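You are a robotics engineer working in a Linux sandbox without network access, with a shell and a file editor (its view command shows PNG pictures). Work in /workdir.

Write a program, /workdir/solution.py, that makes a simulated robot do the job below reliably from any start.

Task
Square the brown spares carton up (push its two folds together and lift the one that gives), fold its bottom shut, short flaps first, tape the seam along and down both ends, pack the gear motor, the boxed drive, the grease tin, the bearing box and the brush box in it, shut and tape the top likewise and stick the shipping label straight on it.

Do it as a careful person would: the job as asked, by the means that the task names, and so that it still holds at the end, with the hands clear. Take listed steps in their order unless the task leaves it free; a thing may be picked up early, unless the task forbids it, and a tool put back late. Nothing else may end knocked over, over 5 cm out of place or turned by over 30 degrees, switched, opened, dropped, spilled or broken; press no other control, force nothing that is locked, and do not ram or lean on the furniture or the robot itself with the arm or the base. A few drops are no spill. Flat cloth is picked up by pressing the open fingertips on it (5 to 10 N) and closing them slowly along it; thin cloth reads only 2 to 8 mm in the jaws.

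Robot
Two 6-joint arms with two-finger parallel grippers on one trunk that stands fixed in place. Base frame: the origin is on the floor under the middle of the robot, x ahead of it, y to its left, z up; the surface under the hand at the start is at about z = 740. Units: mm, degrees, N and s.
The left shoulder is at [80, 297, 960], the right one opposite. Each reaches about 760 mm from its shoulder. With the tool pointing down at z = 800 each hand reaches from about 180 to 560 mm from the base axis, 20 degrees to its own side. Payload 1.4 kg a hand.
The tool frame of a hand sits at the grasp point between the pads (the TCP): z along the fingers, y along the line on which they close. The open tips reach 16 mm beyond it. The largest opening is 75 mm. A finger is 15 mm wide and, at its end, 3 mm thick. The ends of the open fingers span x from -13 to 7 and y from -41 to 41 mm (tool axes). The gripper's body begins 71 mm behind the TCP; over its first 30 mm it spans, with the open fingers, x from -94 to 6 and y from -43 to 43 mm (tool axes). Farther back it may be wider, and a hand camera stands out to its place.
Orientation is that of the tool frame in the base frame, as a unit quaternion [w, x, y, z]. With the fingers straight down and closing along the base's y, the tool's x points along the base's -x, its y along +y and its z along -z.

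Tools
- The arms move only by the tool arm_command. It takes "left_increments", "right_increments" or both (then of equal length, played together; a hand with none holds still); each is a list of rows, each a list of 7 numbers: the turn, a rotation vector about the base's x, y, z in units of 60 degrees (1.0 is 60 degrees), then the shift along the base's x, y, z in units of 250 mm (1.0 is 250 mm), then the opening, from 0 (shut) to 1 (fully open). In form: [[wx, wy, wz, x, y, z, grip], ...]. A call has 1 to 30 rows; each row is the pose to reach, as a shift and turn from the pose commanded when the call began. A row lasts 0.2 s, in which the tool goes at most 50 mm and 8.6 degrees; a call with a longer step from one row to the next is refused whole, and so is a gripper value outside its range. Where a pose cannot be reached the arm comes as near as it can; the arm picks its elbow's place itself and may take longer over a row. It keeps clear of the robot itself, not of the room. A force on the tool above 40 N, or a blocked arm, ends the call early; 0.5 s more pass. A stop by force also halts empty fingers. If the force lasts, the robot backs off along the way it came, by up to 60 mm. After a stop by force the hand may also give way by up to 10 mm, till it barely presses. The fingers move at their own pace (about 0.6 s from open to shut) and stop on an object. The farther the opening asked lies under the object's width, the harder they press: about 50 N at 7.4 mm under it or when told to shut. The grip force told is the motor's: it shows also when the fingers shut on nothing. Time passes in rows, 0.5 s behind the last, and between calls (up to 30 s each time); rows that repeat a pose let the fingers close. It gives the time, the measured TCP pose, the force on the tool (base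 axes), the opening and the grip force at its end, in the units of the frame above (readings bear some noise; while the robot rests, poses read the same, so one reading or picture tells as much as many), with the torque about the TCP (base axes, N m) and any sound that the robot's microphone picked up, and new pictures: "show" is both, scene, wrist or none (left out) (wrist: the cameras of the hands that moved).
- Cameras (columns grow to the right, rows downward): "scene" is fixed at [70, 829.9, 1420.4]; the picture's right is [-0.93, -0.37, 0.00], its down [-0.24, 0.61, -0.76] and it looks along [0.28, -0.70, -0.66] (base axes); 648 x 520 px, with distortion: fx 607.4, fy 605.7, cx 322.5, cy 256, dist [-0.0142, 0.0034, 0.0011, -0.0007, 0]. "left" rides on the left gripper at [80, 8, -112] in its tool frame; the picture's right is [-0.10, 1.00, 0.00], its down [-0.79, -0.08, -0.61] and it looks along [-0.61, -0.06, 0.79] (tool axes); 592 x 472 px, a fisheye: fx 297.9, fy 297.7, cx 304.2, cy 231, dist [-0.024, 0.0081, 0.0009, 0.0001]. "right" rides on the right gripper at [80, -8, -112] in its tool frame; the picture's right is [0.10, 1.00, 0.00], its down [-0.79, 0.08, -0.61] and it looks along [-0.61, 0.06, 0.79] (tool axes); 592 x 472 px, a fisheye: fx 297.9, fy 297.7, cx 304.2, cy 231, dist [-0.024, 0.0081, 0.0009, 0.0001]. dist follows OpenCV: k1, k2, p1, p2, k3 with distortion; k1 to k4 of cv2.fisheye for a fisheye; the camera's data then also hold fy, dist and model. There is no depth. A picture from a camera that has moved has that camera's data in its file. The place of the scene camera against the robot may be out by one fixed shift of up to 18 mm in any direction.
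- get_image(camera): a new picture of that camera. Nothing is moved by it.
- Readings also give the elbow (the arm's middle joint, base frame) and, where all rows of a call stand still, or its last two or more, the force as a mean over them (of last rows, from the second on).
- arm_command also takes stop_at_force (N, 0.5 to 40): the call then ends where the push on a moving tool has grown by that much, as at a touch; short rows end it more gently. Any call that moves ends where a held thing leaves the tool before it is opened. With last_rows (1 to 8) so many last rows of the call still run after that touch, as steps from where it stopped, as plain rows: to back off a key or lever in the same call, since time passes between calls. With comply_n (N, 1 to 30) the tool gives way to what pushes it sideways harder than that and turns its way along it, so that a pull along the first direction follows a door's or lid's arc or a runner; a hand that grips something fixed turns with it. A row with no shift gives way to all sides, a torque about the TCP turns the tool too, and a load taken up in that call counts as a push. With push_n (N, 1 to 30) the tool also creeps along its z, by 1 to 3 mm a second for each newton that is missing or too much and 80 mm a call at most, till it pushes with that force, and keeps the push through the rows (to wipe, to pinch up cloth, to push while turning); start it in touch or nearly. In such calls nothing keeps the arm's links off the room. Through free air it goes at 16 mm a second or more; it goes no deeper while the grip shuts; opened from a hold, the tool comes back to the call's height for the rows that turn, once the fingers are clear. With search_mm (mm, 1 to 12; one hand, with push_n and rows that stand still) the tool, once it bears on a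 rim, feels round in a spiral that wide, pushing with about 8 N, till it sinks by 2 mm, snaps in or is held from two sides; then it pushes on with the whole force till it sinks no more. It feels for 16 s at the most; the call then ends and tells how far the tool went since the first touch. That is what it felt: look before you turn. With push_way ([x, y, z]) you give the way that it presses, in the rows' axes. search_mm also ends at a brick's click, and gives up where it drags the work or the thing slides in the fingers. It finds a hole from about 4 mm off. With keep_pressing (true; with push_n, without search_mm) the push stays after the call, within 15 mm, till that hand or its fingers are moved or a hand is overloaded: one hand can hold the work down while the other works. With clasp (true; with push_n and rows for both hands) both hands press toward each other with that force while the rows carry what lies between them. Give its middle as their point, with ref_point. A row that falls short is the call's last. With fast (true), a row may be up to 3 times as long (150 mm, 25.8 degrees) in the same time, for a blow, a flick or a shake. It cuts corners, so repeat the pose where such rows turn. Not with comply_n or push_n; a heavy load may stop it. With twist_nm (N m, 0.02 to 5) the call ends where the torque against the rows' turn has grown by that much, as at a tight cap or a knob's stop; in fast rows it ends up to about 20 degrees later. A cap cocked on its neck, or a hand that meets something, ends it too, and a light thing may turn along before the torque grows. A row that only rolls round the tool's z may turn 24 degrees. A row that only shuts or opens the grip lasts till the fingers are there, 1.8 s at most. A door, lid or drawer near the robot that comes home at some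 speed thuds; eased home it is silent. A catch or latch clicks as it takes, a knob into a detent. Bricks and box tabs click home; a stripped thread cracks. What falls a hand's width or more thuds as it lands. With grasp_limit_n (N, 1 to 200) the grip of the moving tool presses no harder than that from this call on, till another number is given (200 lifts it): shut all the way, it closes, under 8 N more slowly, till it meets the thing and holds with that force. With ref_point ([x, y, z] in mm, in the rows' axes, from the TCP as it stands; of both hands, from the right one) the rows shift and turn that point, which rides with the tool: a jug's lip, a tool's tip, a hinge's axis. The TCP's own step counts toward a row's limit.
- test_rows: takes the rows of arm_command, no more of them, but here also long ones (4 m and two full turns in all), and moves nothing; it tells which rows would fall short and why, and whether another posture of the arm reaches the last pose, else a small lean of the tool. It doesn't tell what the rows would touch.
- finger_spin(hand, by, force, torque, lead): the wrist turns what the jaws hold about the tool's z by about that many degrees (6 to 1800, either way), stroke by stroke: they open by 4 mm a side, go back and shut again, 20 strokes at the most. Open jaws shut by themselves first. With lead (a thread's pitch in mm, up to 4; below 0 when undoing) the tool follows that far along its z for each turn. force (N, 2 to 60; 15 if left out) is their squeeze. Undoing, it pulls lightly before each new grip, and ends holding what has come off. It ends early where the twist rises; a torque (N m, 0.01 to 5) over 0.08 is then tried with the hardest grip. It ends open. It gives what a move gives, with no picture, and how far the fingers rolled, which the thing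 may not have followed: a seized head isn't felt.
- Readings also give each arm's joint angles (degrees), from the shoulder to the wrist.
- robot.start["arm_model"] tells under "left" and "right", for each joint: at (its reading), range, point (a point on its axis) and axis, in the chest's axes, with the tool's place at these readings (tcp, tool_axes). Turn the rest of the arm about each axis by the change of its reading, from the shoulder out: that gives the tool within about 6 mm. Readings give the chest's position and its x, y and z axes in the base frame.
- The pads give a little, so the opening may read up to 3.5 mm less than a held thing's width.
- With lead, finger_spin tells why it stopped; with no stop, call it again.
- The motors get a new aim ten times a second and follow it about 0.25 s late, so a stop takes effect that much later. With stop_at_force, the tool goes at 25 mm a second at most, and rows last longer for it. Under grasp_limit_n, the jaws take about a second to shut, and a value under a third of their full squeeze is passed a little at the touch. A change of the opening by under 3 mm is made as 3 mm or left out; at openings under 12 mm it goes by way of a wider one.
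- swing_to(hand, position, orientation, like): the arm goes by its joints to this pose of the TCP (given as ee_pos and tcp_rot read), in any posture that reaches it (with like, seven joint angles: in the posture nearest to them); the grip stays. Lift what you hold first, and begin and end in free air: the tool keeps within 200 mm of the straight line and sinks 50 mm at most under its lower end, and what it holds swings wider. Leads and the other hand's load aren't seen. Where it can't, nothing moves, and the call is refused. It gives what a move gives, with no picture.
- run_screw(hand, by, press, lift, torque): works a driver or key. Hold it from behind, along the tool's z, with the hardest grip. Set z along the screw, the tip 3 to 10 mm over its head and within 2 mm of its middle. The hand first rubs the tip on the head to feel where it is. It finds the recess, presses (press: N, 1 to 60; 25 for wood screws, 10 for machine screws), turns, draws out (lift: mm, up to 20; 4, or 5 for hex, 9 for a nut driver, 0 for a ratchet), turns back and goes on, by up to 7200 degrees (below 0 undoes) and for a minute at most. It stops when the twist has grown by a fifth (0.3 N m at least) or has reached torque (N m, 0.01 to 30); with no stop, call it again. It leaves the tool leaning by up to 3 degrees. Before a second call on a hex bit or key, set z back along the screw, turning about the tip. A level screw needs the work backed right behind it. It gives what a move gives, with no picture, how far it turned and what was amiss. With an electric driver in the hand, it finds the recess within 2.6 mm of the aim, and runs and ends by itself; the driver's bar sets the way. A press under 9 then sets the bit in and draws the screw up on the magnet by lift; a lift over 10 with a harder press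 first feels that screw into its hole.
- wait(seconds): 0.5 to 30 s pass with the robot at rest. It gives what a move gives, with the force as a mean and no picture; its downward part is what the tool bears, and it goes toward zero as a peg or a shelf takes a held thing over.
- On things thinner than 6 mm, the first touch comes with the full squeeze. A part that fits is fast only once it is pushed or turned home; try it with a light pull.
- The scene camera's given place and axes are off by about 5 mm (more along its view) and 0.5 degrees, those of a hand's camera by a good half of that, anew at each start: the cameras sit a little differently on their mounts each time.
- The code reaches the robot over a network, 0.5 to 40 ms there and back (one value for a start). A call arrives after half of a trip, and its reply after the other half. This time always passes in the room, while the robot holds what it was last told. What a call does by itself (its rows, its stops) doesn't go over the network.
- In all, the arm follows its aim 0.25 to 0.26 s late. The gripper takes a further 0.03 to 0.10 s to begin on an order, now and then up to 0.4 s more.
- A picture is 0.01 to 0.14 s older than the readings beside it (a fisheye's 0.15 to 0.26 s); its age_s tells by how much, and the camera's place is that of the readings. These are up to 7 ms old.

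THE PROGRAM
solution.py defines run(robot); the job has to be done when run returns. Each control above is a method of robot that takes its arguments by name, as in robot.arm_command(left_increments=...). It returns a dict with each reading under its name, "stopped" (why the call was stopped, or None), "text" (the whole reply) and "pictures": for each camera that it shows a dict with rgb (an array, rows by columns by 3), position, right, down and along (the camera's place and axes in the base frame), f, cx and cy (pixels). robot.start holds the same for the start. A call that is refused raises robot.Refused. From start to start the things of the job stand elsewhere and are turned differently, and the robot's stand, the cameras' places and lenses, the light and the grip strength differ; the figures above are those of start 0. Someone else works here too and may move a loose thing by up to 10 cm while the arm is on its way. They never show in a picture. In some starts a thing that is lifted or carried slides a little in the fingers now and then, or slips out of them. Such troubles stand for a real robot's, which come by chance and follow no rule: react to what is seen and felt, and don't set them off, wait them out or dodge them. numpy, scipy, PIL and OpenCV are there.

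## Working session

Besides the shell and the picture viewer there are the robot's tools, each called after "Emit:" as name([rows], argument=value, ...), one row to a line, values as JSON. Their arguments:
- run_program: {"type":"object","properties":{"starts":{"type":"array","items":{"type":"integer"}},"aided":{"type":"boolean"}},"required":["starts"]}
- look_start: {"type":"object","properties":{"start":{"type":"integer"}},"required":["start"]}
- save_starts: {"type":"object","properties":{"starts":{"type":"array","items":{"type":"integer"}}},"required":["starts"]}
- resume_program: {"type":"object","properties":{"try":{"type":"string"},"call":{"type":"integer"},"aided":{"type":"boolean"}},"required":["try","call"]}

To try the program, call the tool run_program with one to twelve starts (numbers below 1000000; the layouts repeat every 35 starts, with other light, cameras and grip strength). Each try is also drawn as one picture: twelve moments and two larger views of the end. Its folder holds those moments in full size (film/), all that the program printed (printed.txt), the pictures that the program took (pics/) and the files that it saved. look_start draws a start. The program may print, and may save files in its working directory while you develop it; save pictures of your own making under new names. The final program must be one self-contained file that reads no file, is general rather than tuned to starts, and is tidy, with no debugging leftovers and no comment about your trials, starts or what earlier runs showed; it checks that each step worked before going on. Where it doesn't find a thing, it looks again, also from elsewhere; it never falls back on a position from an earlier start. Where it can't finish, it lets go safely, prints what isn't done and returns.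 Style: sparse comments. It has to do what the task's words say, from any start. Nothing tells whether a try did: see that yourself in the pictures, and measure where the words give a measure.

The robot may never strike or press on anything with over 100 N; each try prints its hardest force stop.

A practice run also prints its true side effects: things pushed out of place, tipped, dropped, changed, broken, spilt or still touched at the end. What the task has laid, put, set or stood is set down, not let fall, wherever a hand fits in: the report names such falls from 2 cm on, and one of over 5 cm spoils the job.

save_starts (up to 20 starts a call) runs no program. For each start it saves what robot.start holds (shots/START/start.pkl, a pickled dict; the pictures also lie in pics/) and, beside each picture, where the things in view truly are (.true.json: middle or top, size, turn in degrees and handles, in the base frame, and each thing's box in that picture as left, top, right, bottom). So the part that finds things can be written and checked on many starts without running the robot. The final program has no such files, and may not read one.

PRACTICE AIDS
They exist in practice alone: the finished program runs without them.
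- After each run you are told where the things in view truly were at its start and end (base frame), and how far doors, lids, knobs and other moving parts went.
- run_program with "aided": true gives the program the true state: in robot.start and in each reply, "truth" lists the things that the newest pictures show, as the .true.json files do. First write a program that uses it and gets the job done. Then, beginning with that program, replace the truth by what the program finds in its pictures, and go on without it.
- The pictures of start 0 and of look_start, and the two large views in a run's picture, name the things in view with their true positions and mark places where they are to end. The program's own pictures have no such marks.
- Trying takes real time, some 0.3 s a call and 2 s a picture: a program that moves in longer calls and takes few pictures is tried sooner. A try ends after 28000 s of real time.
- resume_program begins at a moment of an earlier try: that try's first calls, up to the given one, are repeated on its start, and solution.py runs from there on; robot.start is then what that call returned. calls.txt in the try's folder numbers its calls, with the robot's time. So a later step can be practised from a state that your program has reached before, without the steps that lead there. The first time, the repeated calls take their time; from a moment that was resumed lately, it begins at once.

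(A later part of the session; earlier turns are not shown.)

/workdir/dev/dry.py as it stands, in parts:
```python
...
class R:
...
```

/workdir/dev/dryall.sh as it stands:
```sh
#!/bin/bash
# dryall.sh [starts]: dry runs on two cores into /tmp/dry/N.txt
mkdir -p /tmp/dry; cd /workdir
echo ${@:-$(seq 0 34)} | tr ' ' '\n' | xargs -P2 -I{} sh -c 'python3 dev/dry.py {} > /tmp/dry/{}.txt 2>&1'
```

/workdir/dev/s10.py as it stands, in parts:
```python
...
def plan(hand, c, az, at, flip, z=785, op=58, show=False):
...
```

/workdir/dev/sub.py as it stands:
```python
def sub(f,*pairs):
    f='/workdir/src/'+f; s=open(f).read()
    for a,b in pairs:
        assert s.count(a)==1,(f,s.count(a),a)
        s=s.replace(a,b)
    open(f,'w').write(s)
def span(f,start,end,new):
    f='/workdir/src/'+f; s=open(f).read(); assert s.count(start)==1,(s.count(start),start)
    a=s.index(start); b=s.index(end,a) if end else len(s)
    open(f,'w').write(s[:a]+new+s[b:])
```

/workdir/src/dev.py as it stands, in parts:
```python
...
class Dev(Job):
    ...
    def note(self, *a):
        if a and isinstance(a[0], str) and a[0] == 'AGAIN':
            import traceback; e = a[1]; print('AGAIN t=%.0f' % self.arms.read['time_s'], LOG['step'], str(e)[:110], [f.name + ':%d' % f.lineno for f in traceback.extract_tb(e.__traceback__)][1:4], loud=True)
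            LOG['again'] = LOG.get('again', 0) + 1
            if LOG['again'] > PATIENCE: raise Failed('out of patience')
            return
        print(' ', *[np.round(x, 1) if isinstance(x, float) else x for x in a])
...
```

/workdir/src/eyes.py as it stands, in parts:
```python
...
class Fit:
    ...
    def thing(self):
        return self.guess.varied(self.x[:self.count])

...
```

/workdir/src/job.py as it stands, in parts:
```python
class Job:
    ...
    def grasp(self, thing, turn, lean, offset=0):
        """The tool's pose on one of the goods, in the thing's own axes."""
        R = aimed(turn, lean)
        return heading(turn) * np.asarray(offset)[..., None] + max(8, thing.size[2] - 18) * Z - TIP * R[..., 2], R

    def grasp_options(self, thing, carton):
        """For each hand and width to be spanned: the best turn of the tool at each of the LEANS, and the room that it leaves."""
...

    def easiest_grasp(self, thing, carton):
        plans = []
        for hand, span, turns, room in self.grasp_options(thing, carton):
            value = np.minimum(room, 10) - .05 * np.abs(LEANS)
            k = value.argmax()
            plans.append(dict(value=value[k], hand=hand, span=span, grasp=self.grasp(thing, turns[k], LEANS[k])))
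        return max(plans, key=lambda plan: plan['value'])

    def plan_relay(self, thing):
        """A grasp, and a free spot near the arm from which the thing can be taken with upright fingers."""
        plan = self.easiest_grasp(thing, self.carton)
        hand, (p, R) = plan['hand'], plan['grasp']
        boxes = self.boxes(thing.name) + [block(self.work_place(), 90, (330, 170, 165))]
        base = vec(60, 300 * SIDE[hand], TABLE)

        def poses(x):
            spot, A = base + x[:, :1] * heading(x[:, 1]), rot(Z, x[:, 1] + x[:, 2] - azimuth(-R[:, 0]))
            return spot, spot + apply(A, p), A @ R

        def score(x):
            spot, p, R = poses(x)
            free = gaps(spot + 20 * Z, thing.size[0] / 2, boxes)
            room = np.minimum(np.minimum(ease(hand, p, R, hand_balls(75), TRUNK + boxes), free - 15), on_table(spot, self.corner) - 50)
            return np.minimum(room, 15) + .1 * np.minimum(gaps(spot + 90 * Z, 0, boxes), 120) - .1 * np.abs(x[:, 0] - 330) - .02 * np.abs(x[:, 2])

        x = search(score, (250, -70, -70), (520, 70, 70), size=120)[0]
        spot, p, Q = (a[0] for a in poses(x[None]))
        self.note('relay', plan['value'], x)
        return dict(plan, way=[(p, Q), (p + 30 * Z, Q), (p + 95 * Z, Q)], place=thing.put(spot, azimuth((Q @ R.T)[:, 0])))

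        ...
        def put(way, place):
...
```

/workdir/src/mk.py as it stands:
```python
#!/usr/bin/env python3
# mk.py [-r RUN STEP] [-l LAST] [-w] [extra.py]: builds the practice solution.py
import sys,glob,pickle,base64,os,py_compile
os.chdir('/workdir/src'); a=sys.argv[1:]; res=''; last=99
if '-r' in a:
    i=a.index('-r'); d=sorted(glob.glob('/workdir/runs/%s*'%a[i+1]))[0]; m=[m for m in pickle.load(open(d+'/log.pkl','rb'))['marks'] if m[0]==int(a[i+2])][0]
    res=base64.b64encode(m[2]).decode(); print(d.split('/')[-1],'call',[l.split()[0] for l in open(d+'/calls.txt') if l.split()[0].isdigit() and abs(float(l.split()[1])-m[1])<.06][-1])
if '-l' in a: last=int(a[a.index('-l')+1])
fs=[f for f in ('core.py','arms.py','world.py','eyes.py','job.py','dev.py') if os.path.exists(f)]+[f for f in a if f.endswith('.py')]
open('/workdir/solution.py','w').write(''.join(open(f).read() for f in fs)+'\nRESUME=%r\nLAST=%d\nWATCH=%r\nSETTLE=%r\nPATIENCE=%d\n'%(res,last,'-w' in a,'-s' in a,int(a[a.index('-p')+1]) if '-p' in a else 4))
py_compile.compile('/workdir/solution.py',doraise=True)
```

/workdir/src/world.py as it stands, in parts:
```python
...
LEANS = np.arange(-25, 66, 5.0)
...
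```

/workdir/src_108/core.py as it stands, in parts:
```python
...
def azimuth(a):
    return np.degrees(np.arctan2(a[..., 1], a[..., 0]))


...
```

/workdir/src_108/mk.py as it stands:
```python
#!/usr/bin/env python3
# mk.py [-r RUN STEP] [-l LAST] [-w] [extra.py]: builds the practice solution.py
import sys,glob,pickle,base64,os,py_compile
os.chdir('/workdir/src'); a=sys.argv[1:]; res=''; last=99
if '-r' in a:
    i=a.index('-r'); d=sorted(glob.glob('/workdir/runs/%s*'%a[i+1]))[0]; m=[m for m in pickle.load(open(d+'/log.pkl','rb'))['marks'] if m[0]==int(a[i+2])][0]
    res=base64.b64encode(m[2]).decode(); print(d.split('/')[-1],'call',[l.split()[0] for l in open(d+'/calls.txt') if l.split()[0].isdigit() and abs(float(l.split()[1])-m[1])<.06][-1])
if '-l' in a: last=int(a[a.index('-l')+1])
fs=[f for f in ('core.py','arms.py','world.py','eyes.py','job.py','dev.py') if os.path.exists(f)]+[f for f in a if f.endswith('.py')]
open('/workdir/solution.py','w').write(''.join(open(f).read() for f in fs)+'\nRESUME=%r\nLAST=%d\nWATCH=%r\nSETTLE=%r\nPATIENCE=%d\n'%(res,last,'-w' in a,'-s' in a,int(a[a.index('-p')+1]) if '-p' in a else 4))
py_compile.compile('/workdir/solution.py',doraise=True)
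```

Emit:
look_start(start=4)

```text
time_s: 0.0
left_ee_pos: [239.0, 489.3, 992.2]
left_tcp_rot: [0.001, 0.0, 1.0, 0.008]
left_contact_force: [0.0, 0.5, -0.2]
left_ft_torque: [0.01, -0.03, 0.01]
left_opening: 74.9
left_finger_force: 0.1
left_joint angles: [-40.0, 3.8, 0.0, 97.9, 77.6, 90.6, -40.0]
left_elbow: [88.9, 324.0, 1222.9]
right_ee_pos: [282.8, -434.2, 1014.5]
right_tcp_rot: [0.002, 0.001, 1.0, -0.008]
right_contact_force: [0.0, -0.3, -0.7]
right_ft_torque: [-0.02, 0.01, -0.02]
right_opening: 74.9
right_finger_force: 0.0
right_joint angles: [-26.3, 5.7, 0.0, 90.7, 83.1, 90.7, -26.3]
right_elbow: [101.0, -320.0, 1223.2]
chest position: [0.1, -0.1, 960.0]
chest axes: [[1.0, -0.0002, 0.0], [0.0002, 1.0, 0.0], [0.0, 0.0, 1.0]]
pictures: runs/109_start4/pics/000_scene.png, runs/109_start4/pics/000_right.png, runs/109_start4/pics/000_left.png
```

View /workdir/runs/109_start4/pics/000_scene.png

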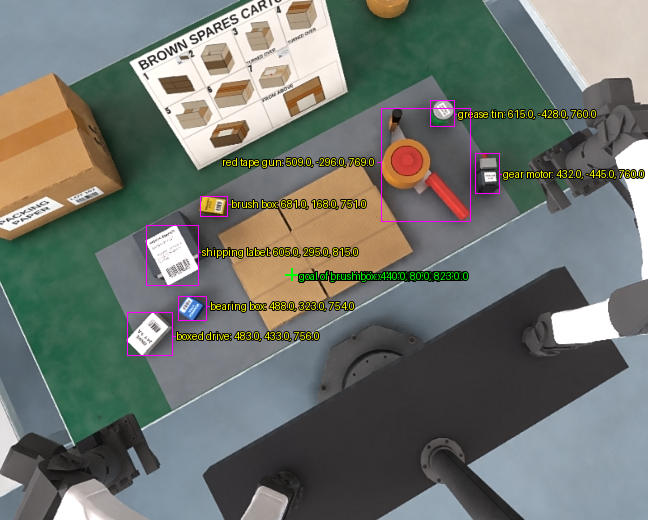

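```bash
cd /workdir; cat > /tmp/e5.py <<'EOF'
exec(open('/workdir/dev/sub.py').read())
span('job.py',"    def easiest_grasp(self, thing, carton):","    def plan_relay",'''    def easiest_grasp(self, thing, carton):
        """The grasp that leaves the most room. It may be askew, since the closing jaws turn the thing straight."""
        plans = []
        for skew in (0, -10, 10, -20, 20):
            for hand, span, turns, room in self.grasp_options(thing.put(thing.centre, thing.az + skew), carton):
                value = np.minimum(room, 10) - .05 * np.abs(LEANS) - .25 * abs(skew)
                k = value.argmax()
                plans.append(dict(value=value[k], hand=hand, span=span + abs(skew) / 2, skew=skew, grasp=self.grasp(thing, turns[k] + skew, LEANS[k])))
            if max(plan['value'] for plan in plans) > 5:
                break
        return max(plans, key=lambda plan: plan['value'])

''')
sub('job.py',("azimuth((Q @ R.T)[:, 0])))","azimuth((Q @ R.T)[:, 0]) + plan['skew']))"),
("self.note('relay', plan['value'], x)","self.note('relay', plan['value'], plan['skew'], x)"))
EOF
python3 /tmp/e5.py; cd src; ./mk.py -w -p 5; cd ..; dev/dryall.sh 4 25 11 12 13 14 16 17 19 20 21 23; cd /tmp/dry; for n in 4 25 11 12 13 14 16 17 19 20 21 23; do echo == $n; grep -E "FAILED|AGAIN|Error|sim |relay|room" $n.txt | cut -c1-200; done
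```

```text
== 4
  room [   0. -130.    0.] -0.3 -8.0
  relay 2.5 -20 [330.    7.4  15.4]
  sim 857 s, cpu 27 s
== 25
  room [0. 0. 0.] 4.2 4.2
  relay 4.2 -10 [330.   44.3  15.7]
  room [0. 0. 0.] 5.0 5.0
  relay 10.0 0 [330.   34.9   0.3]
  sim 824 s, cpu 27 s
== 11
  room [0. 0. 0.] 5.0 5.0
  relay 8.5 0 [330.1  27.9  -0.3]
  room [0. 0. 0.] 5.0 5.0
  relay 8.8 0 [330.   19.    0.1]
  sim 823 s, cpu 28 s
== 12
  room [0. 0. 0.] 5.0 5.0
  relay 8.5 0 [330.    1.5   0.6]
  sim 818 s, cpu 27 s
== 13
  room [  0. -65.   0.] 2.8 2.8
  relay 10.0 0 [329.6  37.2 -13.7]
  sim 836 s, cpu 27 s
== 14
  sim 797 s, cpu 26 s
== 16
  room [0. 0. 0.] 5.0 5.0
  relay 7.8 0 [330.   26.1  -0.1]
  sim 811 s, cpu 26 s
== 17
  sim 791 s, cpu 27 s
== 19
  sim 788 s, cpu 26 s
== 20
  sim 797 s, cpu 26 s
== 21
  sim 792 s, cpu 24 s
== 23
  room [0. 0. 0.] 5.0 5.0
  relay 7.0 0 [365.6  21.1 -14. ]
  sim 828 s, cpu 29 s
```

Emit:
run_program(starts=[4,18,22,24,25,26,28,30,31,32,33,34], aided=true)

```text
start 4: the program ran to its end; ended at 1028 s after 541 calls; force stops 0; side effects: none; picture: runs/110_start4/film.png
truly, at the start (base frame, mm): brown spares carton middle [485.0, 80.0, 742.0], turned -90.0 degrees; gear motor middle [432.0, -445.0, 760.0], turned 63.0 degrees; brown spares carton inside top [440.0, 80.0, 823.0], turned -90.0 degrees; boxed drive middle [483.0, 433.0, 756.0], turned 19.0 degrees; grease tin middle [615.0, -428.0, 760.0], turned 2.0 degrees; bearing box middle [488.0, 323.0, 754.0], turned 118.0 degrees; brush box middle [681.0, 168.0, 751.0], turned -39.0 degrees; shipping label middle [605.0, 295.0, 815.0], turned -90.0 degrees; red tape gun middle [509.0, -296.0, 769.0], turned 10.0 degrees; brown spares carton right bottom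 flap middle [398.0, -115.0, 745.0], turned to -0.0 degrees (shut 90.0, open 0.0)
truly, at the end (base frame, mm): brown spares carton middle [434.0, 67.0, 792.0], turned -27.0 degrees; shipping label middle [416.0, 21.0, 845.0], turned -117.0 degrees; brown spares carton back top flap middle [378.0, -42.0, 843.0], turned to 90.2 degrees (shut 90.0, open 0.0); brown spares carton left top flap middle [329.0, 29.0, 839.0], turned to 90.0 degrees (shut 90.0, open 0.0); brown spares carton back wall middle [359.0, -78.0, 792.0], turned to 90.2 degrees (shut 90.0, open 0.0); brown spares carton left wall middle [293.0, 48.0, 792.0], turned to 89.8 degrees (shut 90.0, open 0.0); brown spares carton front top flap middle [415.0, 31.0, 843.0], turned to 90.3 degrees (shut 90.0, open 0.0); red tape gun middle [504.0, -296.0, 769.0], turned 10.0 degrees; brown spares carton right top flap middle [464.0, -40.0, 839.0], turned to 90.0 degrees (shut 90.0, open 0.0); brown spares carton right wall middle [501.0, -59.0, 792.0], turned to 89.8 degrees (shut 90.0, open 0.0); label feeder middle [631.0, 295.0, 777.0], turned -90.0 degrees
truly, parts that move: brown spares carton right bottom flap turns from 90 (shut) to 0 (open) degrees: -0 at the start, -0 to 144.9 on the way, 89.7 at the end; brown spares carton left bottom flap turns from 90 (shut) to 0 (open) degrees: 0 at the start, 0 to 145.6 on the way, 89.7 at the end; brown spares carton back bottom flap turns from 90 (shut) to 0 (open) degrees: 0 at the start, -2.7 to 90.3 on the way, 90 at the end; brown spares carton front bottom flap turns from 90 (shut) to 0 (open) degrees: 0 at the start, -2.1 to 90.3 on the way, 90 at the end; brown spares carton left wall turns from 90 (shut) to 0 (open) degrees: 2 at the start, 2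 to 135 on the way, 89.8 at the end; brown spares carton right wall turns from 90 (shut) to 0 (open) degrees: 2 at the start, 2 to 135 on the way, 89.8 at the end; brown spares carton back wall turns from 90 (shut) to 0 (open) degrees: 178 at the start, 45 to 178 on the way, 90.2 at the end; brown spares carton left top flap turns from 90 (shut) to 0 (open) degrees: 0 at the start, -73.7 to 129.3 on the way, 90 at the end
AGAIN t=532 pack the bearing box stopped in row 6 (left hand): the held thing left the tool; the commanded pose is now the measured one ['pack:1880', 'carry:1851', 'move:354']

start 18: the program ran to its end; ended at 1037 s after 554 calls; force stops 0; side effects: none; picture: runs/110_start18/film.png
truly, at the start (base frame, mm): brown spares carton middle [481.0, 161.0, 742.0], turned -79.0 degrees; gear motor middle [503.0, -325.0, 760.0], turned -117.0 degrees; brown spares carton inside top [437.0, 152.0, 823.0], turned -79.0 degrees; boxed drive middle [421.0, 431.0, 756.0], turned -117.0 degrees; grease tin middle [700.0, -330.0, 760.0], turned -8.0 degrees; bearing box middle [578.0, 506.0, 754.0], turned 84.0 degrees; brush box middle [410.0, 330.0, 751.0], turned -99.0 degrees; shipping label middle [675.0, 399.0, 815.0], turned -120.0 degrees; brown spares carton back bottom flap middle [423.0, -14.0, 751.0], turned to 0.0 degrees (shut 90.0, open 0.0); brown spares carton left bottom flap middle [389.0, 178.0, 748.0], turned to 0.0 degrees (shut 90.0, open 0.0); brown spares carton right bottom flap middle [433.0, -48.0, 745.0], turned to -0.0 degrees (shut 90.0, open 0.0); brown spares carton left wall middle [474.0, 195.0, 748.0], turned to 2.0 degrees (shut 90.0, open 0.0); brown spares carton front bottom flap middle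 [392.0, 143.0, 742.0], turned to 0.0 degrees (shut 90.0, open 0.0); brown spares carton left top flap middle [560.0, 212.0, 748.0], turned to 0.0 degrees (shut 90.0, open 0.0); brown spares carton back wall middle [512.0, 4.0, 751.0], turned to 178.0 degrees (shut 90.0, open 0.0); brown spares carton right wall middle [519.0, -31.0, 745.0], turned to 2.0 degrees (shut 90.0, open 0.0)
truly, at the end (base frame, mm): brown spares carton middle [421.0, 74.0, 792.0], turned -28.0 degrees; shipping label middle [405.0, 35.0, 845.0], turned -117.0 degrees; brown spares carton left top flap middle [316.0, 37.0, 839.0], turned to 90.0 degrees (shut 90.0, open 0.0); brown spares carton back top flap middle [364.0, -35.0, 843.0], turned to 90.2 degrees (shut 90.0, open 0.0); brown spares carton front top flap middle [402.0, 38.0, 843.0], turned to 90.3 degrees (shut 90.0, open 0.0); brown spares carton back wall middle [345.0, -71.0, 792.0], turned to 90.3 degrees (shut 90.0, open 0.0); brown spares carton left wall middle [280.0, 56.0, 792.0], turned to 89.7 degrees (shut 90.0, open 0.0); brown spares carton right top flap middle [450.0, -34.0, 839.0], turned to 90.0 degrees (shut 90.0, open 0.0); red tape gun middle [526.0, -192.0, 769.0], turned 9.0 degrees; brown spares carton right wall middle [486.0, -53.0, 792.0], turned to 89.7 degrees (shut 90.0, open 0.0)
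truly, parts that move: brown spares carton back bottom flap turns from 90 (shut) to 0 (open) degrees: 0 at the start, -3.4 to 90.3 on the way, 90 at the end; brown spares carton left bottom flap turns from 90 (shut) to 0 (open) degrees: 0 at the start, 0 to 146.8 on the way, 89.7 at the end; brown spares carton right bottom flap turns from 90 (shut) to 0 (open) degrees: -0 at the start, -0.1 to 142.8 on the way, 89.7 at the end; brown spares carton left wall turns from 90 (shut) to 0 (open) degrees: 2 at the start, 2 to 135 on the way, 89.7 at the end; brown spares carton front bottom flap turns from 90 (shut) to 0 (open) degrees: 0 at the start, -2.3 to 90.3 on the way, 90 at the end; brown spares carton left top flap turns from 90 (shut) to 0 (open) degrees: 0 at the start, -73.4 to 126.2 on the way, 90 at the end; brown spares carton back wall turns from 90 (shut) to 0 (open) degrees: 178 at the start, 45 to 178 on the way, 90.3 at the end; brown spares carton right wall turns from 90 (shut) to 0 (open) degrees: 2 at the start, 2 to 135 on the way, 89.7 at the end
AGAIN t=535 pack the bearing box the fingers have met something ['pack:1880', 'carry:1844']
AGAIN t=556 pack the bearing box the fingers have met something ['pack:1880', 'carry:1844']
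AGAIN t=581 pack the bearing box the fingers have met something ['pack:1880', 'carry:1844']
AGAIN t=601 pack the bearing box the fingers have met something ['pack:1880', 'carry:1844']

start 22: the program ran to its end; ended at 965 s after 498 calls; force stops 1, the hardest at 40 N; side effects: none; picture: runs/110_start22/film.png
truly, at the start (base frame, mm): brown spares carton middle [535.0, 230.0, 742.0], turned -90.0 degrees; gear motor middle [487.0, -280.0, 760.0], turned -73.0 degrees; brown spares carton inside top [490.0, 230.0, 823.0], turned -90.0 degrees; boxed drive middle [466.0, 597.0, 756.0], turned -87.0 degrees; grease tin middle [630.0, -320.0, 760.0], turned 54.0 degrees; bearing box middle [389.0, 377.0, 754.0], turned 67.0 degrees; brush box middle [576.0, 435.0, 751.0], turned -7.0 degrees; shipping label middle [655.0, 445.0, 815.0], turned -90.0 degrees; brown spares carton back bottom flap middle [444.0, 70.0, 751.0], turned to 0.0 degrees (shut 90.0, open 0.0); brown spares carton left bottom flap middle [448.0, 265.0, 748.0], turned to 0.0 degrees (shut 90.0, open 0.0); brown spares carton front bottom flap middle [444.0, 230.0, 742.0], turned to 0.0 degrees (shut 90.0, open 0.0); brown spares carton back wall middle [535.0, 70.0, 751.0], turned to 178.0 degrees (shut 90.0, open 0.0); brown spares carton left wall middle [535.0, 265.0, 748.0], turned to 2.0 degrees (shut 90.0, open 0.0); red tape gun middle [559.0, -146.0, 769.0], turned 10.0 degrees; brown spares carton back top flap middle [626.0, 70.0, 751.0], turned to 0.0 degrees (shut 90.0, open 0.0); brown spares carton left top flap middle [622.0, 265.0, 748.0], turned to 0.0 degrees (shut 90.0, open 0.0)
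truly, at the end (base frame, mm): brown spares carton middle [462.0, 151.0, 792.0], turned -18.0 degrees; shipping label middle [450.0, 111.0, 845.0], turned -107.0 degrees; brown spares carton left top flap middle [364.0, 97.0, 839.0], turned to 90.0 degrees (shut 90.0, open 0.0); brown spares carton left wall middle [325.0, 110.0, 792.0], turned to 89.7 degrees (shut 90.0, open 0.0); brown spares carton front top flap middle [449.0, 113.0, 843.0], turned to 90.3 degrees (shut 90.0, open 0.0); brown spares carton back top flap middle [423.0, 34.0, 843.0], turned to 90.2 degrees (shut 90.0, open 0.0); brown spares carton back wall middle [411.0, -4.0, 792.0], turned to 90.3 degrees (shut 90.0, open 0.0); brown spares carton right top flap middle [508.0, 49.0, 839.0], turned to 90.0 degrees (shut 90.0, open 0.0); red tape gun middle [560.0, -127.0, 769.0], turned 12.0 degrees
truly, parts that move: brown spares carton back bottom flap turns from 90 (shut) to 0 (open) degrees: 0 at the start, -4 to 90.3 on the way, 90 at the end; brown spares carton left bottom flap turns from 90 (shut) to 0 (open) degrees: 0 at the start, 0 to 147.3 on the way, 89.7 at the end; brown spares carton front bottom flap turns from 90 (shut) to 0 (open) degrees: 0 at the start, -2.4 to 90.3 on the way, 90 at the end; brown spares carton back wall turns from 90 (shut) to 0 (open) degrees: 178 at the start, 45.5 to 178 on the way, 90.3 at the end; brown spares carton left wall turns from 90 (shut) to 0 (open) degrees: 2 at the start, 2 to 134.5 on the way, 89.7 at the end; brown spares carton back top flap turns from 90 (shut) to 0 (open) degrees: 0 at the start, -7.5 to 90.3 on the way, 90.2 at the end; brown spares carton left top flap turns from 90 (shut) to 0 (open) degrees: 0 at the start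, -72.6 to 129.6 on the way, 90 at the end; brown spares carton right bottom flap turns from 90 (shut) to 0 (open) degrees: -0 at the start, -0 to 144.4 on the way, 89.7 at the end
AGAIN t=84 square the carton stopped in row 10 (right hand): the force on the tool passed its limit at 40 N (the readings are from after th ['square:1184', 'move:354']

start 24: the program ran to its end; ended at 942 s after 503 calls; force stops 0; side effects: none; picture: runs/110_start24/film.png
truly, at the start (base frame, mm): brown spares carton middle [471.0, 66.0, 742.0], turned -77.0 degrees; gear motor middle [411.0, -506.0, 760.0], turned 72.0 degrees; brown spares carton inside top [427.0, 56.0, 823.0], turned -77.0 degrees; boxed drive middle [477.0, 282.0, 756.0], turned 35.0 degrees; grease tin middle [680.0, -482.0, 760.0], turned 7.0 degrees; bearing box middle [386.0, 318.0, 754.0], turned -28.0 degrees; brush box middle [661.0, 385.0, 751.0], turned 134.0 degrees; shipping label middle [742.0, 197.0, 815.0], turned -70.0 degrees; brown spares carton right bottom flap middle [430.0, -144.0, 745.0], turned to -0.0 degrees (shut 90.0, open 0.0); brown spares carton back bottom flap middle [418.0, -111.0, 751.0], turned to 0.0 degrees (shut 90.0, open 0.0)
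truly, at the end (base frame, mm): brown spares carton middle [490.0, 59.0, 792.0], turned -31.0 degrees; shipping label middle [473.0, 15.0, 845.0], turned -121.0 degrees; brown spares carton left top flap middle [382.0, 28.0, 839.0], turned to 90.0 degrees (shut 90.0, open 0.0); brown spares carton left wall middle [347.0, 50.0, 792.0], turned to 90.1 degrees (shut 90.0, open 0.0); brown spares carton back top flap middle [426.0, -46.0, 843.0], turned to 90.2 degrees (shut 90.0, open 0.0); brown spares carton back wall middle [405.0, -81.0, 792.0], turned to 89.9 degrees (shut 90.0, open 0.0); brown spares carton front top flap middle [469.0, 24.0, 843.0], turned to 90.3 degrees (shut 90.0, open 0.0); brown spares carton right top flap middle [513.0, -50.0, 839.0], turned to 90.0 degrees (shut 90.0, open 0.0); brown spares carton right wall middle [547.0, -72.0, 792.0], turned to 90.1 degrees (shut 90.0, open 0.0)
truly, parts that move: brown spares carton right bottom flap turns from 90 (shut) to 0 (open) degrees: -0 at the start, -0 to 143.5 on the way, 89.7 at the end; brown spares carton back bottom flap turns from 90 (shut) to 0 (open) degrees: 0 at the start, -2.2 to 90.3 on the way, 90 at the end; brown spares carton left bottom flap turns from 90 (shut) to 0 (open) degrees: 0 at the start, 0 to 143.6 on the way, 89.7 at the end; brown spares carton left wall turns from 90 (shut) to 0 (open) degrees: 2 at the start, 2 to 135 on the way, 90.1 at the end; brown spares carton front bottom flap turns from 90 (shut) to 0 (open) degrees: 0 at the start, -2.1 to 90.3 on the way, 90 at the end; brown spares carton back wall turns from 90 (shut) to 0 (open) degrees: 178 at the start, 45 to 178 on the way, 89.9 at the end; brown spares carton left top flap turns from 90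 (shut) to 0 (open) degrees: 0 at the start, -72.8 to 127.6 on the way, 90 at the end; brown spares carton front top flap turns from 90 (shut) to 0 (open) degrees: 0 at the start, -0.3 to 90.3 on the way, 90.3 at the end
AGAIN t=405 pack the gear motor the gear motor has moved ['pack:1880', 'carry:1840', 'confirm:1070']
AGAIN t=849 stick the label on the label feeder has moved ['stick_label:1595', 'take_label:1587', 'confirm:1070']

start 25: the program ran to its end; ended at 951 s after 497 calls; force stops 0; side effects: none; picture: runs/110_start25/film.png
truly, at the start (base frame, mm): brown spares carton middle [364.0, 26.0, 742.0], turned -88.0 degrees; gear motor middle [300.0, -485.0, 760.0], turned -133.0 degrees; brown spares carton inside top [320.0, 25.0, 823.0], turned -88.0 degrees; boxed drive middle [384.0, 309.0, 756.0], turned -97.0 degrees; grease tin middle [470.0, -502.0, 760.0], turned -81.0 degrees; bearing box middle [348.0, 196.0, 754.0], turned -38.0 degrees; brush box middle [258.0, 231.0, 751.0], turned -135.0 degrees; shipping label middle [524.0, 290.0, 815.0], turned -94.0 degrees; red tape gun middle [391.0, -319.0, 769.0], turned 11.0 degrees; brown spares carton right bottom flap middle [283.0, -171.0, 745.0], turned to -0.0 degrees (shut 90.0, open 0.0); brown spares carton right wall middle [370.0, -169.0, 745.0], turned to 2.0 degrees (shut 90.0, open 0.0); brown spares carton back bottom flap middle [278.0, -136.0, 751.0], turned to 0.0 degrees (shut 90.0, open 0.0); brown spares carton back wall middle [369.0, -133.0, 751.0], turned to 178.0 degrees (shut 90.0, open 0.0); label feeder middle [550.0, 288.0, 777.0], turned -94.0 degrees; brown spares carton back top flap middle [461.0, -131.0, 751.0], turned to 0.0 degrees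 (shut 90.0, open 0.0)
truly, at the end (base frame, mm): brown spares carton middle [430.0, 86.0, 792.0], turned -27.0 degrees; shipping label middle [413.0, 46.0, 845.0], turned -117.0 degrees; red tape gun middle [385.0, -318.0, 769.0], turned 13.0 degrees; brown spares carton left top flap middle [324.0, 49.0, 839.0], turned to 90.0 degrees (shut 90.0, open 0.0); brown spares carton left wall middle [288.0, 68.0, 792.0], turned to 90.8 degrees (shut 90.0, open 0.0); brown spares carton front top flap middle [412.0, 50.0, 843.0], turned to 90.3 degrees (shut 90.0, open 0.0); brown spares carton back top flap middle [372.0, -22.0, 843.0], turned to 90.2 degrees (shut 90.0, open 0.0); brown spares carton back wall middle [353.0, -58.0, 792.0], turned to 89.2 degrees (shut 90.0, open 0.0); label feeder middle [549.0, 288.0, 777.0], turned -95.0 degrees; brown spares carton right top flap middle [460.0, -20.0, 839.0], turned to 90.0 degrees (shut 90.0, open 0.0)
truly, parts that move: brown spares carton right bottom flap turns from 90 (shut) to 0 (open) degrees: -0 at the start, -0 to 143.5 on the way, 89.7 at the end; brown spares carton right wall turns from 90 (shut) to 0 (open) degrees: 2 at the start, 2 to 135 on the way, 90.8 at the end; brown spares carton back bottom flap turns from 90 (shut) to 0 (open) degrees: 0 at the start, -3.4 to 90.3 on the way, 90 at the end; brown spares carton back wall turns from 90 (shut) to 0 (open) degrees: 178 at the start, 45 to 178 on the way, 89.2 at the end; brown spares carton back top flap turns from 90 (shut) to 0 (open) degrees: 0 at the start, -7.8 to 90.3 on the way, 90.2 at the end; brown spares carton left bottom flap turns from 90 (shut) to 0 (open) degrees: 0 at the start, 0 to 143 on the way, 89.7 at the end; brown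 spares carton left wall turns from 90 (shut) to 0 (open) degrees: 2 at the start, 2 to 135 on the way, 90.8 at the end; brown spares carton front bottom flap turns from 90 (shut) to 0 (open) degrees: 0 at the start, -5.8 to 90.3 on the way, 90 at the end

start 26: the program ran to its end; ended at 892 s after 484 calls; force stops 0; side effects: none; picture: runs/110_start26/film.png
truly, at the start (base frame, mm): brown spares carton middle [535.0, 230.0, 742.0], turned -90.0 degrees; gear motor middle [472.0, -304.0, 760.0], turned 21.0 degrees; brown spares carton inside top [490.0, 230.0, 823.0], turned -90.0 degrees; boxed drive middle [536.0, 426.0, 756.0], turned 103.0 degrees; grease tin middle [624.0, -316.0, 760.0], turned -110.0 degrees; bearing box middle [391.0, 428.0, 754.0], turned 0.0 degrees; brush box middle [463.0, 574.0, 751.0], turned 5.0 degrees; shipping label middle [655.0, 445.0, 815.0], turned -90.0 degrees; brown spares carton right bottom flap middle [448.0, 35.0, 745.0], turned to -0.0 degrees (shut 90.0, open 0.0); brown spares carton back bottom flap middle [444.0, 70.0, 751.0], turned to 0.0 degrees (shut 90.0, open 0.0); brown spares carton back wall middle [535.0, 70.0, 751.0], turned to 178.0 degrees (shut 90.0, open 0.0); brown spares carton front bottom flap middle [444.0, 230.0, 742.0], turned to 0.0 degrees (shut 90.0, open 0.0); red tape gun middle [559.0, -146.0, 769.0], turned 10.0 degrees; brown spares carton left bottom flap middle [448.0, 265.0, 748.0], turned to 0.0 degrees (shut 90.0, open 0.0); brown spares carton back top flap middle [626.0, 70.0, 751.0], turned to 0.0 degrees (shut 90.0, open 0.0); brown spares carton left wall middle [535.0, 265.0, 748.0], turned to 2.0 degrees (shut 90.0, open 0.0)
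truly, at the end (base frame, mm): brown spares carton middle [485.0, 143.0, 792.0], turned -20.0 degrees; grease tin middle [517.0, 17.0, 767.0], turned -45.0 degrees; brush box middle [451.0, 42.0, 754.0], turned -111.0 degrees; shipping label middle [655.0, 445.0, 815.0], turned -90.0 degrees; brown spares carton front top flap middle [474.0, 113.0, 868.0], turned to 52.6 degrees (shut 90.0, open 0.0); brown spares carton left top flap middle [385.0, 92.0, 841.0], turned to 87.7 degrees (shut 90.0, open 0.0); brown spares carton back top flap middle [439.0, 20.0, 868.0], turned to 52.3 degrees (shut 90.0, open 0.0); red tape gun middle [720.0, -42.0, 789.0], turned -139.0 degrees; brown spares carton left wall middle [347.0, 106.0, 792.0], turned to 90.4 degrees (shut 90.0, open 0.0); brown spares carton right top flap middle [529.0, 41.0, 841.0], turned to 87.7 degrees (shut 90.0, open 0.0); brown spares carton back wall middle [428.0, -10.0, 792.0], turned to 89.6 degrees (shut 90.0, open 0.0); brown spares carton right wall middle [567.0, 27.0, 792.0], turned to 90.4 degrees (shut 90.0, open 0.0); brown spares carton back bottom flap middle [442.0, 28.0, 742.0], turned to 90.0 degrees (shut 90.0, open 0.0); brown spares carton right bottom flap middle [529.0, 41.0, 745.0], turned to 89.7 degrees (shut 90.0, open 0.0); parcel tape roll middle [1010.0, -330.0, 764.0], turned -70.0 degrees
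truly, parts that move: brown spares carton right bottom flap turns from 90 (shut) to 0 (open) degrees: -0 at the start, -0 to 142.6 on the way, 89.7 at the end; brown spares carton back bottom flap turns from 90 (shut) to 0 (open) degrees: 0 at the start, -3.3 to 90.3 on the way, 90 at the end; brown spares carton back wall turns from 90 (shut) to 0 (open) degrees: 178 at the start, 45 to 178 on the way, 89.6 at the end; brown spares carton front bottom flap turns from 90 (shut) to 0 (open) degrees: 0 at the start, -2.2 to 90.3 on the way, 90 at the end; brown spares carton left bottom flap turns from 90 (shut) to 0 (open) degrees: 0 at the start, 0 to 146.6 on the way, 89.7 at the end; brown spares carton back top flap turns from 90 (shut) to 0 (open) degrees: 0 at the start, -8.1 to 89.9 on the way, 52.3 at the end; brown spares carton left wall turns from 90 (shut) to 0 (open) degrees: 2 at the start, 2 to 135 on the way, 90.4 at the end; brown spares carton right wall turns from 90 (shut) to 0 (open) degrees: 2 at the start, 2 to 135 on the way, 90.4 at the end
AGAIN t=23 lay the gun ready stopped in row 1 (right hand): the held thing left the tool; the commanded pose is now the measured one ['turn_gun:1479', 'put_gun:1442', 'travel:970']
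AGAIN t=530 pack the grease tin the grease tin is not where it was ['pack:1880', 'carry:1840', 'confirm:1067']
AGAIN t=551 pack the grease tin the grease tin is not where it was ['pack:1880', 'carry:1840', 'confirm:1067']
AGAIN t=853 tape the top stopped in row 24 (right hand): the held thing left the tool; the commanded pose is now the measured one ['tape:1518', 'travel:970', 'travel:437']
AGAIN t=873 tape the top the tape gun is not to be found ['look_again:1908']
AGAIN t=892 tape the top the tape gun is not to be found ['look_again:1908']
FAILED tape the top out of patience ['attempt:1925', 'note:2038']

start 28: the program ran to its end; ended at 938 s after 489 calls; force stops 0; side effects: none; picture: runs/110_start28/film.png
truly, at the start (base frame, mm): gear motor middle [421.0, -401.0, 760.0], turned 102.0 degrees; brown spares carton inside top [490.0, 130.0, 823.0], turned -90.0 degrees; boxed drive middle [406.0, 328.0, 756.0], turned 150.0 degrees; grease tin middle [608.0, -392.0, 760.0], turned -59.0 degrees; bearing box middle [440.0, 490.0, 754.0], turned 55.0 degrees; brush box middle [526.0, 435.0, 751.0], turned 34.0 degrees; shipping label middle [655.0, 345.0, 815.0], turned -90.0 degrees; brown spares carton back bottom flap middle [444.0, -30.0, 751.0], turned to 0.0 degrees (shut 90.0, open 0.0); brown spares carton right bottom flap middle [448.0, -65.0, 745.0], turned to -0.0 degrees (shut 90.0, open 0.0); brown spares carton left bottom flap middle [448.0, 165.0, 748.0], turned to 0.0 degrees (shut 90.0, open 0.0); brown spares carton front bottom flap middle [444.0, 130.0, 742.0], turned to 0.0 degrees (shut 90.0, open 0.0); brown spares carton back wall middle [535.0, -30.0, 751.0], turned to 178.0 degrees (shut 90.0, open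 0.0); brown spares carton left wall middle [535.0, 165.0, 748.0], turned to 2.0 degrees (shut 90.0, open 0.0); brown spares carton right wall middle [535.0, -65.0, 745.0], turned to 2.0 degrees (shut 90.0, open 0.0); brown spares carton left top flap middle [622.0, 165.0, 748.0], turned to 0.0 degrees (shut 90.0, open 0.0); brown spares carton back top flap middle [626.0, -30.0, 751.0], turned to 0.0 degrees (shut 90.0, open 0.0)
truly, at the end (base frame, mm): brown spares carton middle [429.0, -92.0, 792.0], turned 150.0 degrees; shipping label middle [487.0, 5.0, 845.0], turned -121.0 degrees; brown spares carton right top flap middle [404.0, 18.0, 839.0], turned to 90.0 degrees (shut 90.0, open 0.0); brown spares carton right wall middle [369.0, 38.0, 792.0], turned to 89.0 degrees (shut 90.0, open 0.0); brown spares carton front top flap middle [450.0, -57.0, 843.0], turned to 90.2 degrees (shut 90.0, open 0.0); brown spares carton back top flap middle [489.0, 15.0, 843.0], turned to 90.3 degrees (shut 90.0, open 0.0); brown spares carton back wall middle [510.0, 50.0, 792.0], turned to 91.0 degrees (shut 90.0, open 0.0); brown spares carton left top flap middle [535.0, -60.0, 839.0], turned to 90.0 degrees (shut 90.0, open 0.0); red tape gun middle [553.0, -256.0, 769.0], turned 10.0 degrees; brown spares carton left wall middle [570.0, -80.0, 792.0], turned to 89.0 degrees (shut 90.0, open 0.0)
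truly, parts that move: brown spares carton back bottom flap turns from 90 (shut) to 0 (open) degrees: 0 at the start, -3.4 to 90.3 on the way, 90 at the end; brown spares carton right bottom flap turns from 90 (shut) to 0 (open) degrees: -0 at the start, -0.1 to 143.4 on the way, 89.7 at the end; brown spares carton left bottom flap turns from 90 (shut) to 0 (open) degrees: 0 at the start, 0 to 146.3 on the way, 89.7 at the end; brown spares carton front bottom flap turns from 90 (shut) to 0 (open) degrees: 0 at the start, -4.5 to 90.3 on the way, 90 at the end; brown spares carton back wall turns from 90 (shut) to 0 (open) degrees: 178 at the start, 45 to 178 on the way, 91 at the end; brown spares carton left wall turns from 90 (shut) to 0 (open) degrees: 2 at the start, 2 to 135 on the way, 89 at the end; brown spares carton right wall turns from 90 (shut) to 0 (open) degrees: 2 at the start, 2 to 135 on the way, 89 at the end; brown spares carton left top flap turns from 90 (shut) to 0 (open) degrees: 0 at the start, -73.2 to 127.8 on the way, 90 at the end

start 30: the program ran to its end; ended at 1000 s after 531 calls; force stops 0; side effects: none; picture: runs/110_start30/film.png
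truly, at the start (base frame, mm): gear motor middle [371.0, -494.0, 760.0], turned 81.0 degrees; brown spares carton inside top [440.0, 30.0, 823.0], turned -90.0 degrees; boxed drive middle [366.0, 186.0, 756.0], turned -91.0 degrees; grease tin middle [549.0, -508.0, 760.0], turned 45.0 degrees; bearing box middle [426.0, 277.0, 754.0], turned 90.0 degrees; brush box middle [367.0, 367.0, 751.0], turned -102.0 degrees; shipping label middle [605.0, 245.0, 815.0], turned -90.0 degrees; brown spares carton back bottom flap middle [394.0, -130.0, 751.0], turned to 0.0 degrees (shut 90.0, open 0.0); brown spares carton right bottom flap middle [398.0, -165.0, 745.0], turned to -0.0 degrees (shut 90.0, open 0.0); brown spares carton left bottom flap middle [398.0, 65.0, 748.0], turned to 0.0 degrees (shut 90.0, open 0.0); brown spares carton front bottom flap middle [394.0, 30.0, 742.0], turned to 0.0 degrees (shut 90.0, open 0.0); brown spares carton back wall middle [485.0, -130.0, 751.0], turned to 178.0 degrees (shut 90.0, open 0.0); brown spares carton right wall middle [485.0, -165.0, 745.0], turned to 2.0 degrees (shut 90.0, open 0.0); brown spares carton left wall middle [485.0, 65.0, 748.0], turned to 2.0 degrees (shut 90.0, open 0.0); brown spares carton back top flap middle [576.0, -130.0, 751.0], turned to 0.0 degrees (shut 90.0, open 0.0); brown spares carton right top flap middle [572.0, -165.0, 745.0], turned to -0.0 degrees (shut 90.0, open 0.0)
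truly, at the end (base frame, mm): brown spares carton middle [441.0, 63.0, 792.0], turned -28.0 degrees; shipping label middle [420.0, 18.0, 845.0], turned -118.0 degrees; brown spares carton left top flap middle [336.0, 27.0, 839.0], turned to 90.0 degrees (shut 90.0, open 0.0); brown spares carton back top flap middle [383.0, -46.0, 843.0], turned to 90.2 degrees (shut 90.0, open 0.0); brown spares carton back wall middle [364.0, -81.0, 792.0], turned to 90.4 degrees (shut 90.0, open 0.0); brown spares carton left wall middle [300.0, 46.0, 792.0], turned to 89.6 degrees (shut 90.0, open 0.0); brown spares carton front top flap middle [422.0, 27.0, 843.0], turned to 90.3 degrees (shut 90.0, open 0.0); red tape gun middle [508.0, -344.0, 769.0], turned 11.0 degrees; brown spares carton right top flap middle [470.0, -45.0, 839.0], turned to 90.0 degrees (shut 90.0, open 0.0); brown spares carton right wall middle [505.0, -65.0, 792.0], turned to 89.6 degrees (shut 90.0, open 0.0); label feeder middle [631.0, 245.0, 777.0], turned -90.0 degrees
truly, parts that move: brown spares carton back bottom flap turns from 90 (shut) to 0 (open) degrees: 0 at the start, -3.5 to 90.3 on the way, 90 at the end; brown spares carton right bottom flap turns from 90 (shut) to 0 (open) degrees: -0 at the start, -0 to 145.4 on the way, 89.7 at the end; brown spares carton left bottom flap turns from 90 (shut) to 0 (open) degrees: 0 at the start, 0 to 144.3 on the way, 89.7 at the end; brown spares carton front bottom flap turns from 90 (shut) to 0 (open) degrees: 0 at the start, -5.8 to 90.3 on the way, 90 at the end; brown spares carton back wall turns from 90 (shut) to 0 (open) degrees: 178 at the start, 45 to 178 on the way, 90.4 at the end; brown spares carton right wall turns from 90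 (shut) to 0 (open) degrees: 2 at the start, 2 to 135 on the way, 89.6 at the end; brown spares carton left wall turns from 90 (shut) to 0 (open) degrees: 2 at the start, 2 to 135 on the way, 89.6 at the end; brown spares carton back top flap turns from 90 (shut) to 0 (open) degrees: 0 at the start, -6.5 to 90.3 on the way, 90.2 at the end
AGAIN t=446 pack the gear motor the gear motor has moved ['pack:1880', 'carry:1840', 'confirm:1070']

start 31: the program ran to its end; ended at 979 s after 503 calls; force stops 0; side effects: none; picture: runs/110_start31/film.png
truly, at the start (base frame, mm): brown spares carton middle [503.0, 111.0, 742.0], turned -115.0 degrees; gear motor middle [359.0, -311.0, 760.0], turned -174.0 degrees; brown spares carton inside top [463.0, 129.0, 823.0], turned -115.0 degrees; boxed drive middle [617.0, 448.0, 756.0], turned 78.0 degrees; grease tin middle [563.0, -363.0, 760.0], turned -63.0 degrees; bearing box middle [531.0, 370.0, 754.0], turned 18.0 degrees; brush box middle [470.0, 479.0, 751.0], turned -139.0 degrees; shipping label middle [667.0, 321.0, 815.0], turned -83.0 degrees; brown spares carton right wall middle [420.0, -66.0, 745.0], turned to 2.0 degrees (shut 90.0, open 0.0); brown spares carton right top flap middle [500.0, -103.0, 745.0], turned to -0.0 degrees (shut 90.0, open 0.0); red tape gun middle [571.0, -181.0, 769.0], turned 12.0 degrees; brown spares carton right bottom flap middle [341.0, -29.0, 745.0], turned to -0.0 degrees (shut 90.0, open 0.0); brown spares carton back wall middle [435.0, -34.0, 751.0], turned to 178.0 degrees (shut 90.0, open 0.0); brown spares carton back top flap middle [518.0, -73.0, 751.0], turned to 0.0 degrees (shut 90.0, open 0.0)
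truly, at the end (base frame, mm): brown spares carton middle [447.0, 79.0, 792.0], turned -25.0 degrees; shipping label middle [428.0, 31.0, 845.0], turned -115.0 degrees; brown spares carton left top flap middle [343.0, 37.0, 839.0], turned to 90.0 degrees (shut 90.0, open 0.0); brown spares carton back top flap middle [394.0, -32.0, 843.0], turned to 90.2 degrees (shut 90.0, open 0.0); brown spares carton back wall middle [377.0, -69.0, 792.0], turned to 89.8 degrees (shut 90.0, open 0.0); brown spares carton front top flap middle [430.0, 42.0, 843.0], turned to 90.3 degrees (shut 90.0, open 0.0); brown spares carton left wall middle [306.0, 54.0, 792.0], turned to 90.2 degrees (shut 90.0, open 0.0); brown spares carton right top flap middle [481.0, -26.0, 839.0], turned to 90.0 degrees (shut 90.0, open 0.0); brown spares carton right wall middle [518.0, -44.0, 792.0], turned to 90.2 degrees (shut 90.0, open 0.0); red tape gun middle [578.0, -160.0, 769.0], turned 14.0 degrees
truly, parts that move: brown spares carton right wall turns from 90 (shut) to 0 (open) degrees: 2 at the start, 2 to 135 on the way, 90.2 at the end; brown spares carton right top flap turns from 90 (shut) to 0 (open) degrees: -0 at the start, -73.6 to 126.9 on the way, 90 at the end; brown spares carton right bottom flap turns from 90 (shut) to 0 (open) degrees: -0 at the start, -0 to 140.9 on the way, 89.7 at the end; brown spares carton back wall turns from 90 (shut) to 0 (open) degrees: 178 at the start, 45 to 178 on the way, 89.8 at the end; brown spares carton back top flap turns from 90 (shut) to 0 (open) degrees: 0 at the start, -7.1 to 90.3 on the way, 90.2 at the end; brown spares carton left bottom flap turns from 90 (shut) to 0 (open) degrees: 0 at the start, 0 to 145.9 on the way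, 89.7 at the end; brown spares carton front bottom flap turns from 90 (shut) to 0 (open) degrees: 0 at the start, -6.2 to 90.3 on the way, 90 at the end; brown spares carton left wall turns from 90 (shut) to 0 (open) degrees: 2 at the start, 2 to 135 on the way, 90.2 at the end
AGAIN t=461 pack the boxed drive the fingers have met something ['pack:1880', 'carry:1844']
AGAIN t=535 pack the grease tin the grease tin has moved ['pack:1880', 'carry:1840', 'confirm:1070']

start 32: the program ran to its end; ended at 930 s after 484 calls; force stops 0; side effects: none; picture: runs/110_start32/film.png
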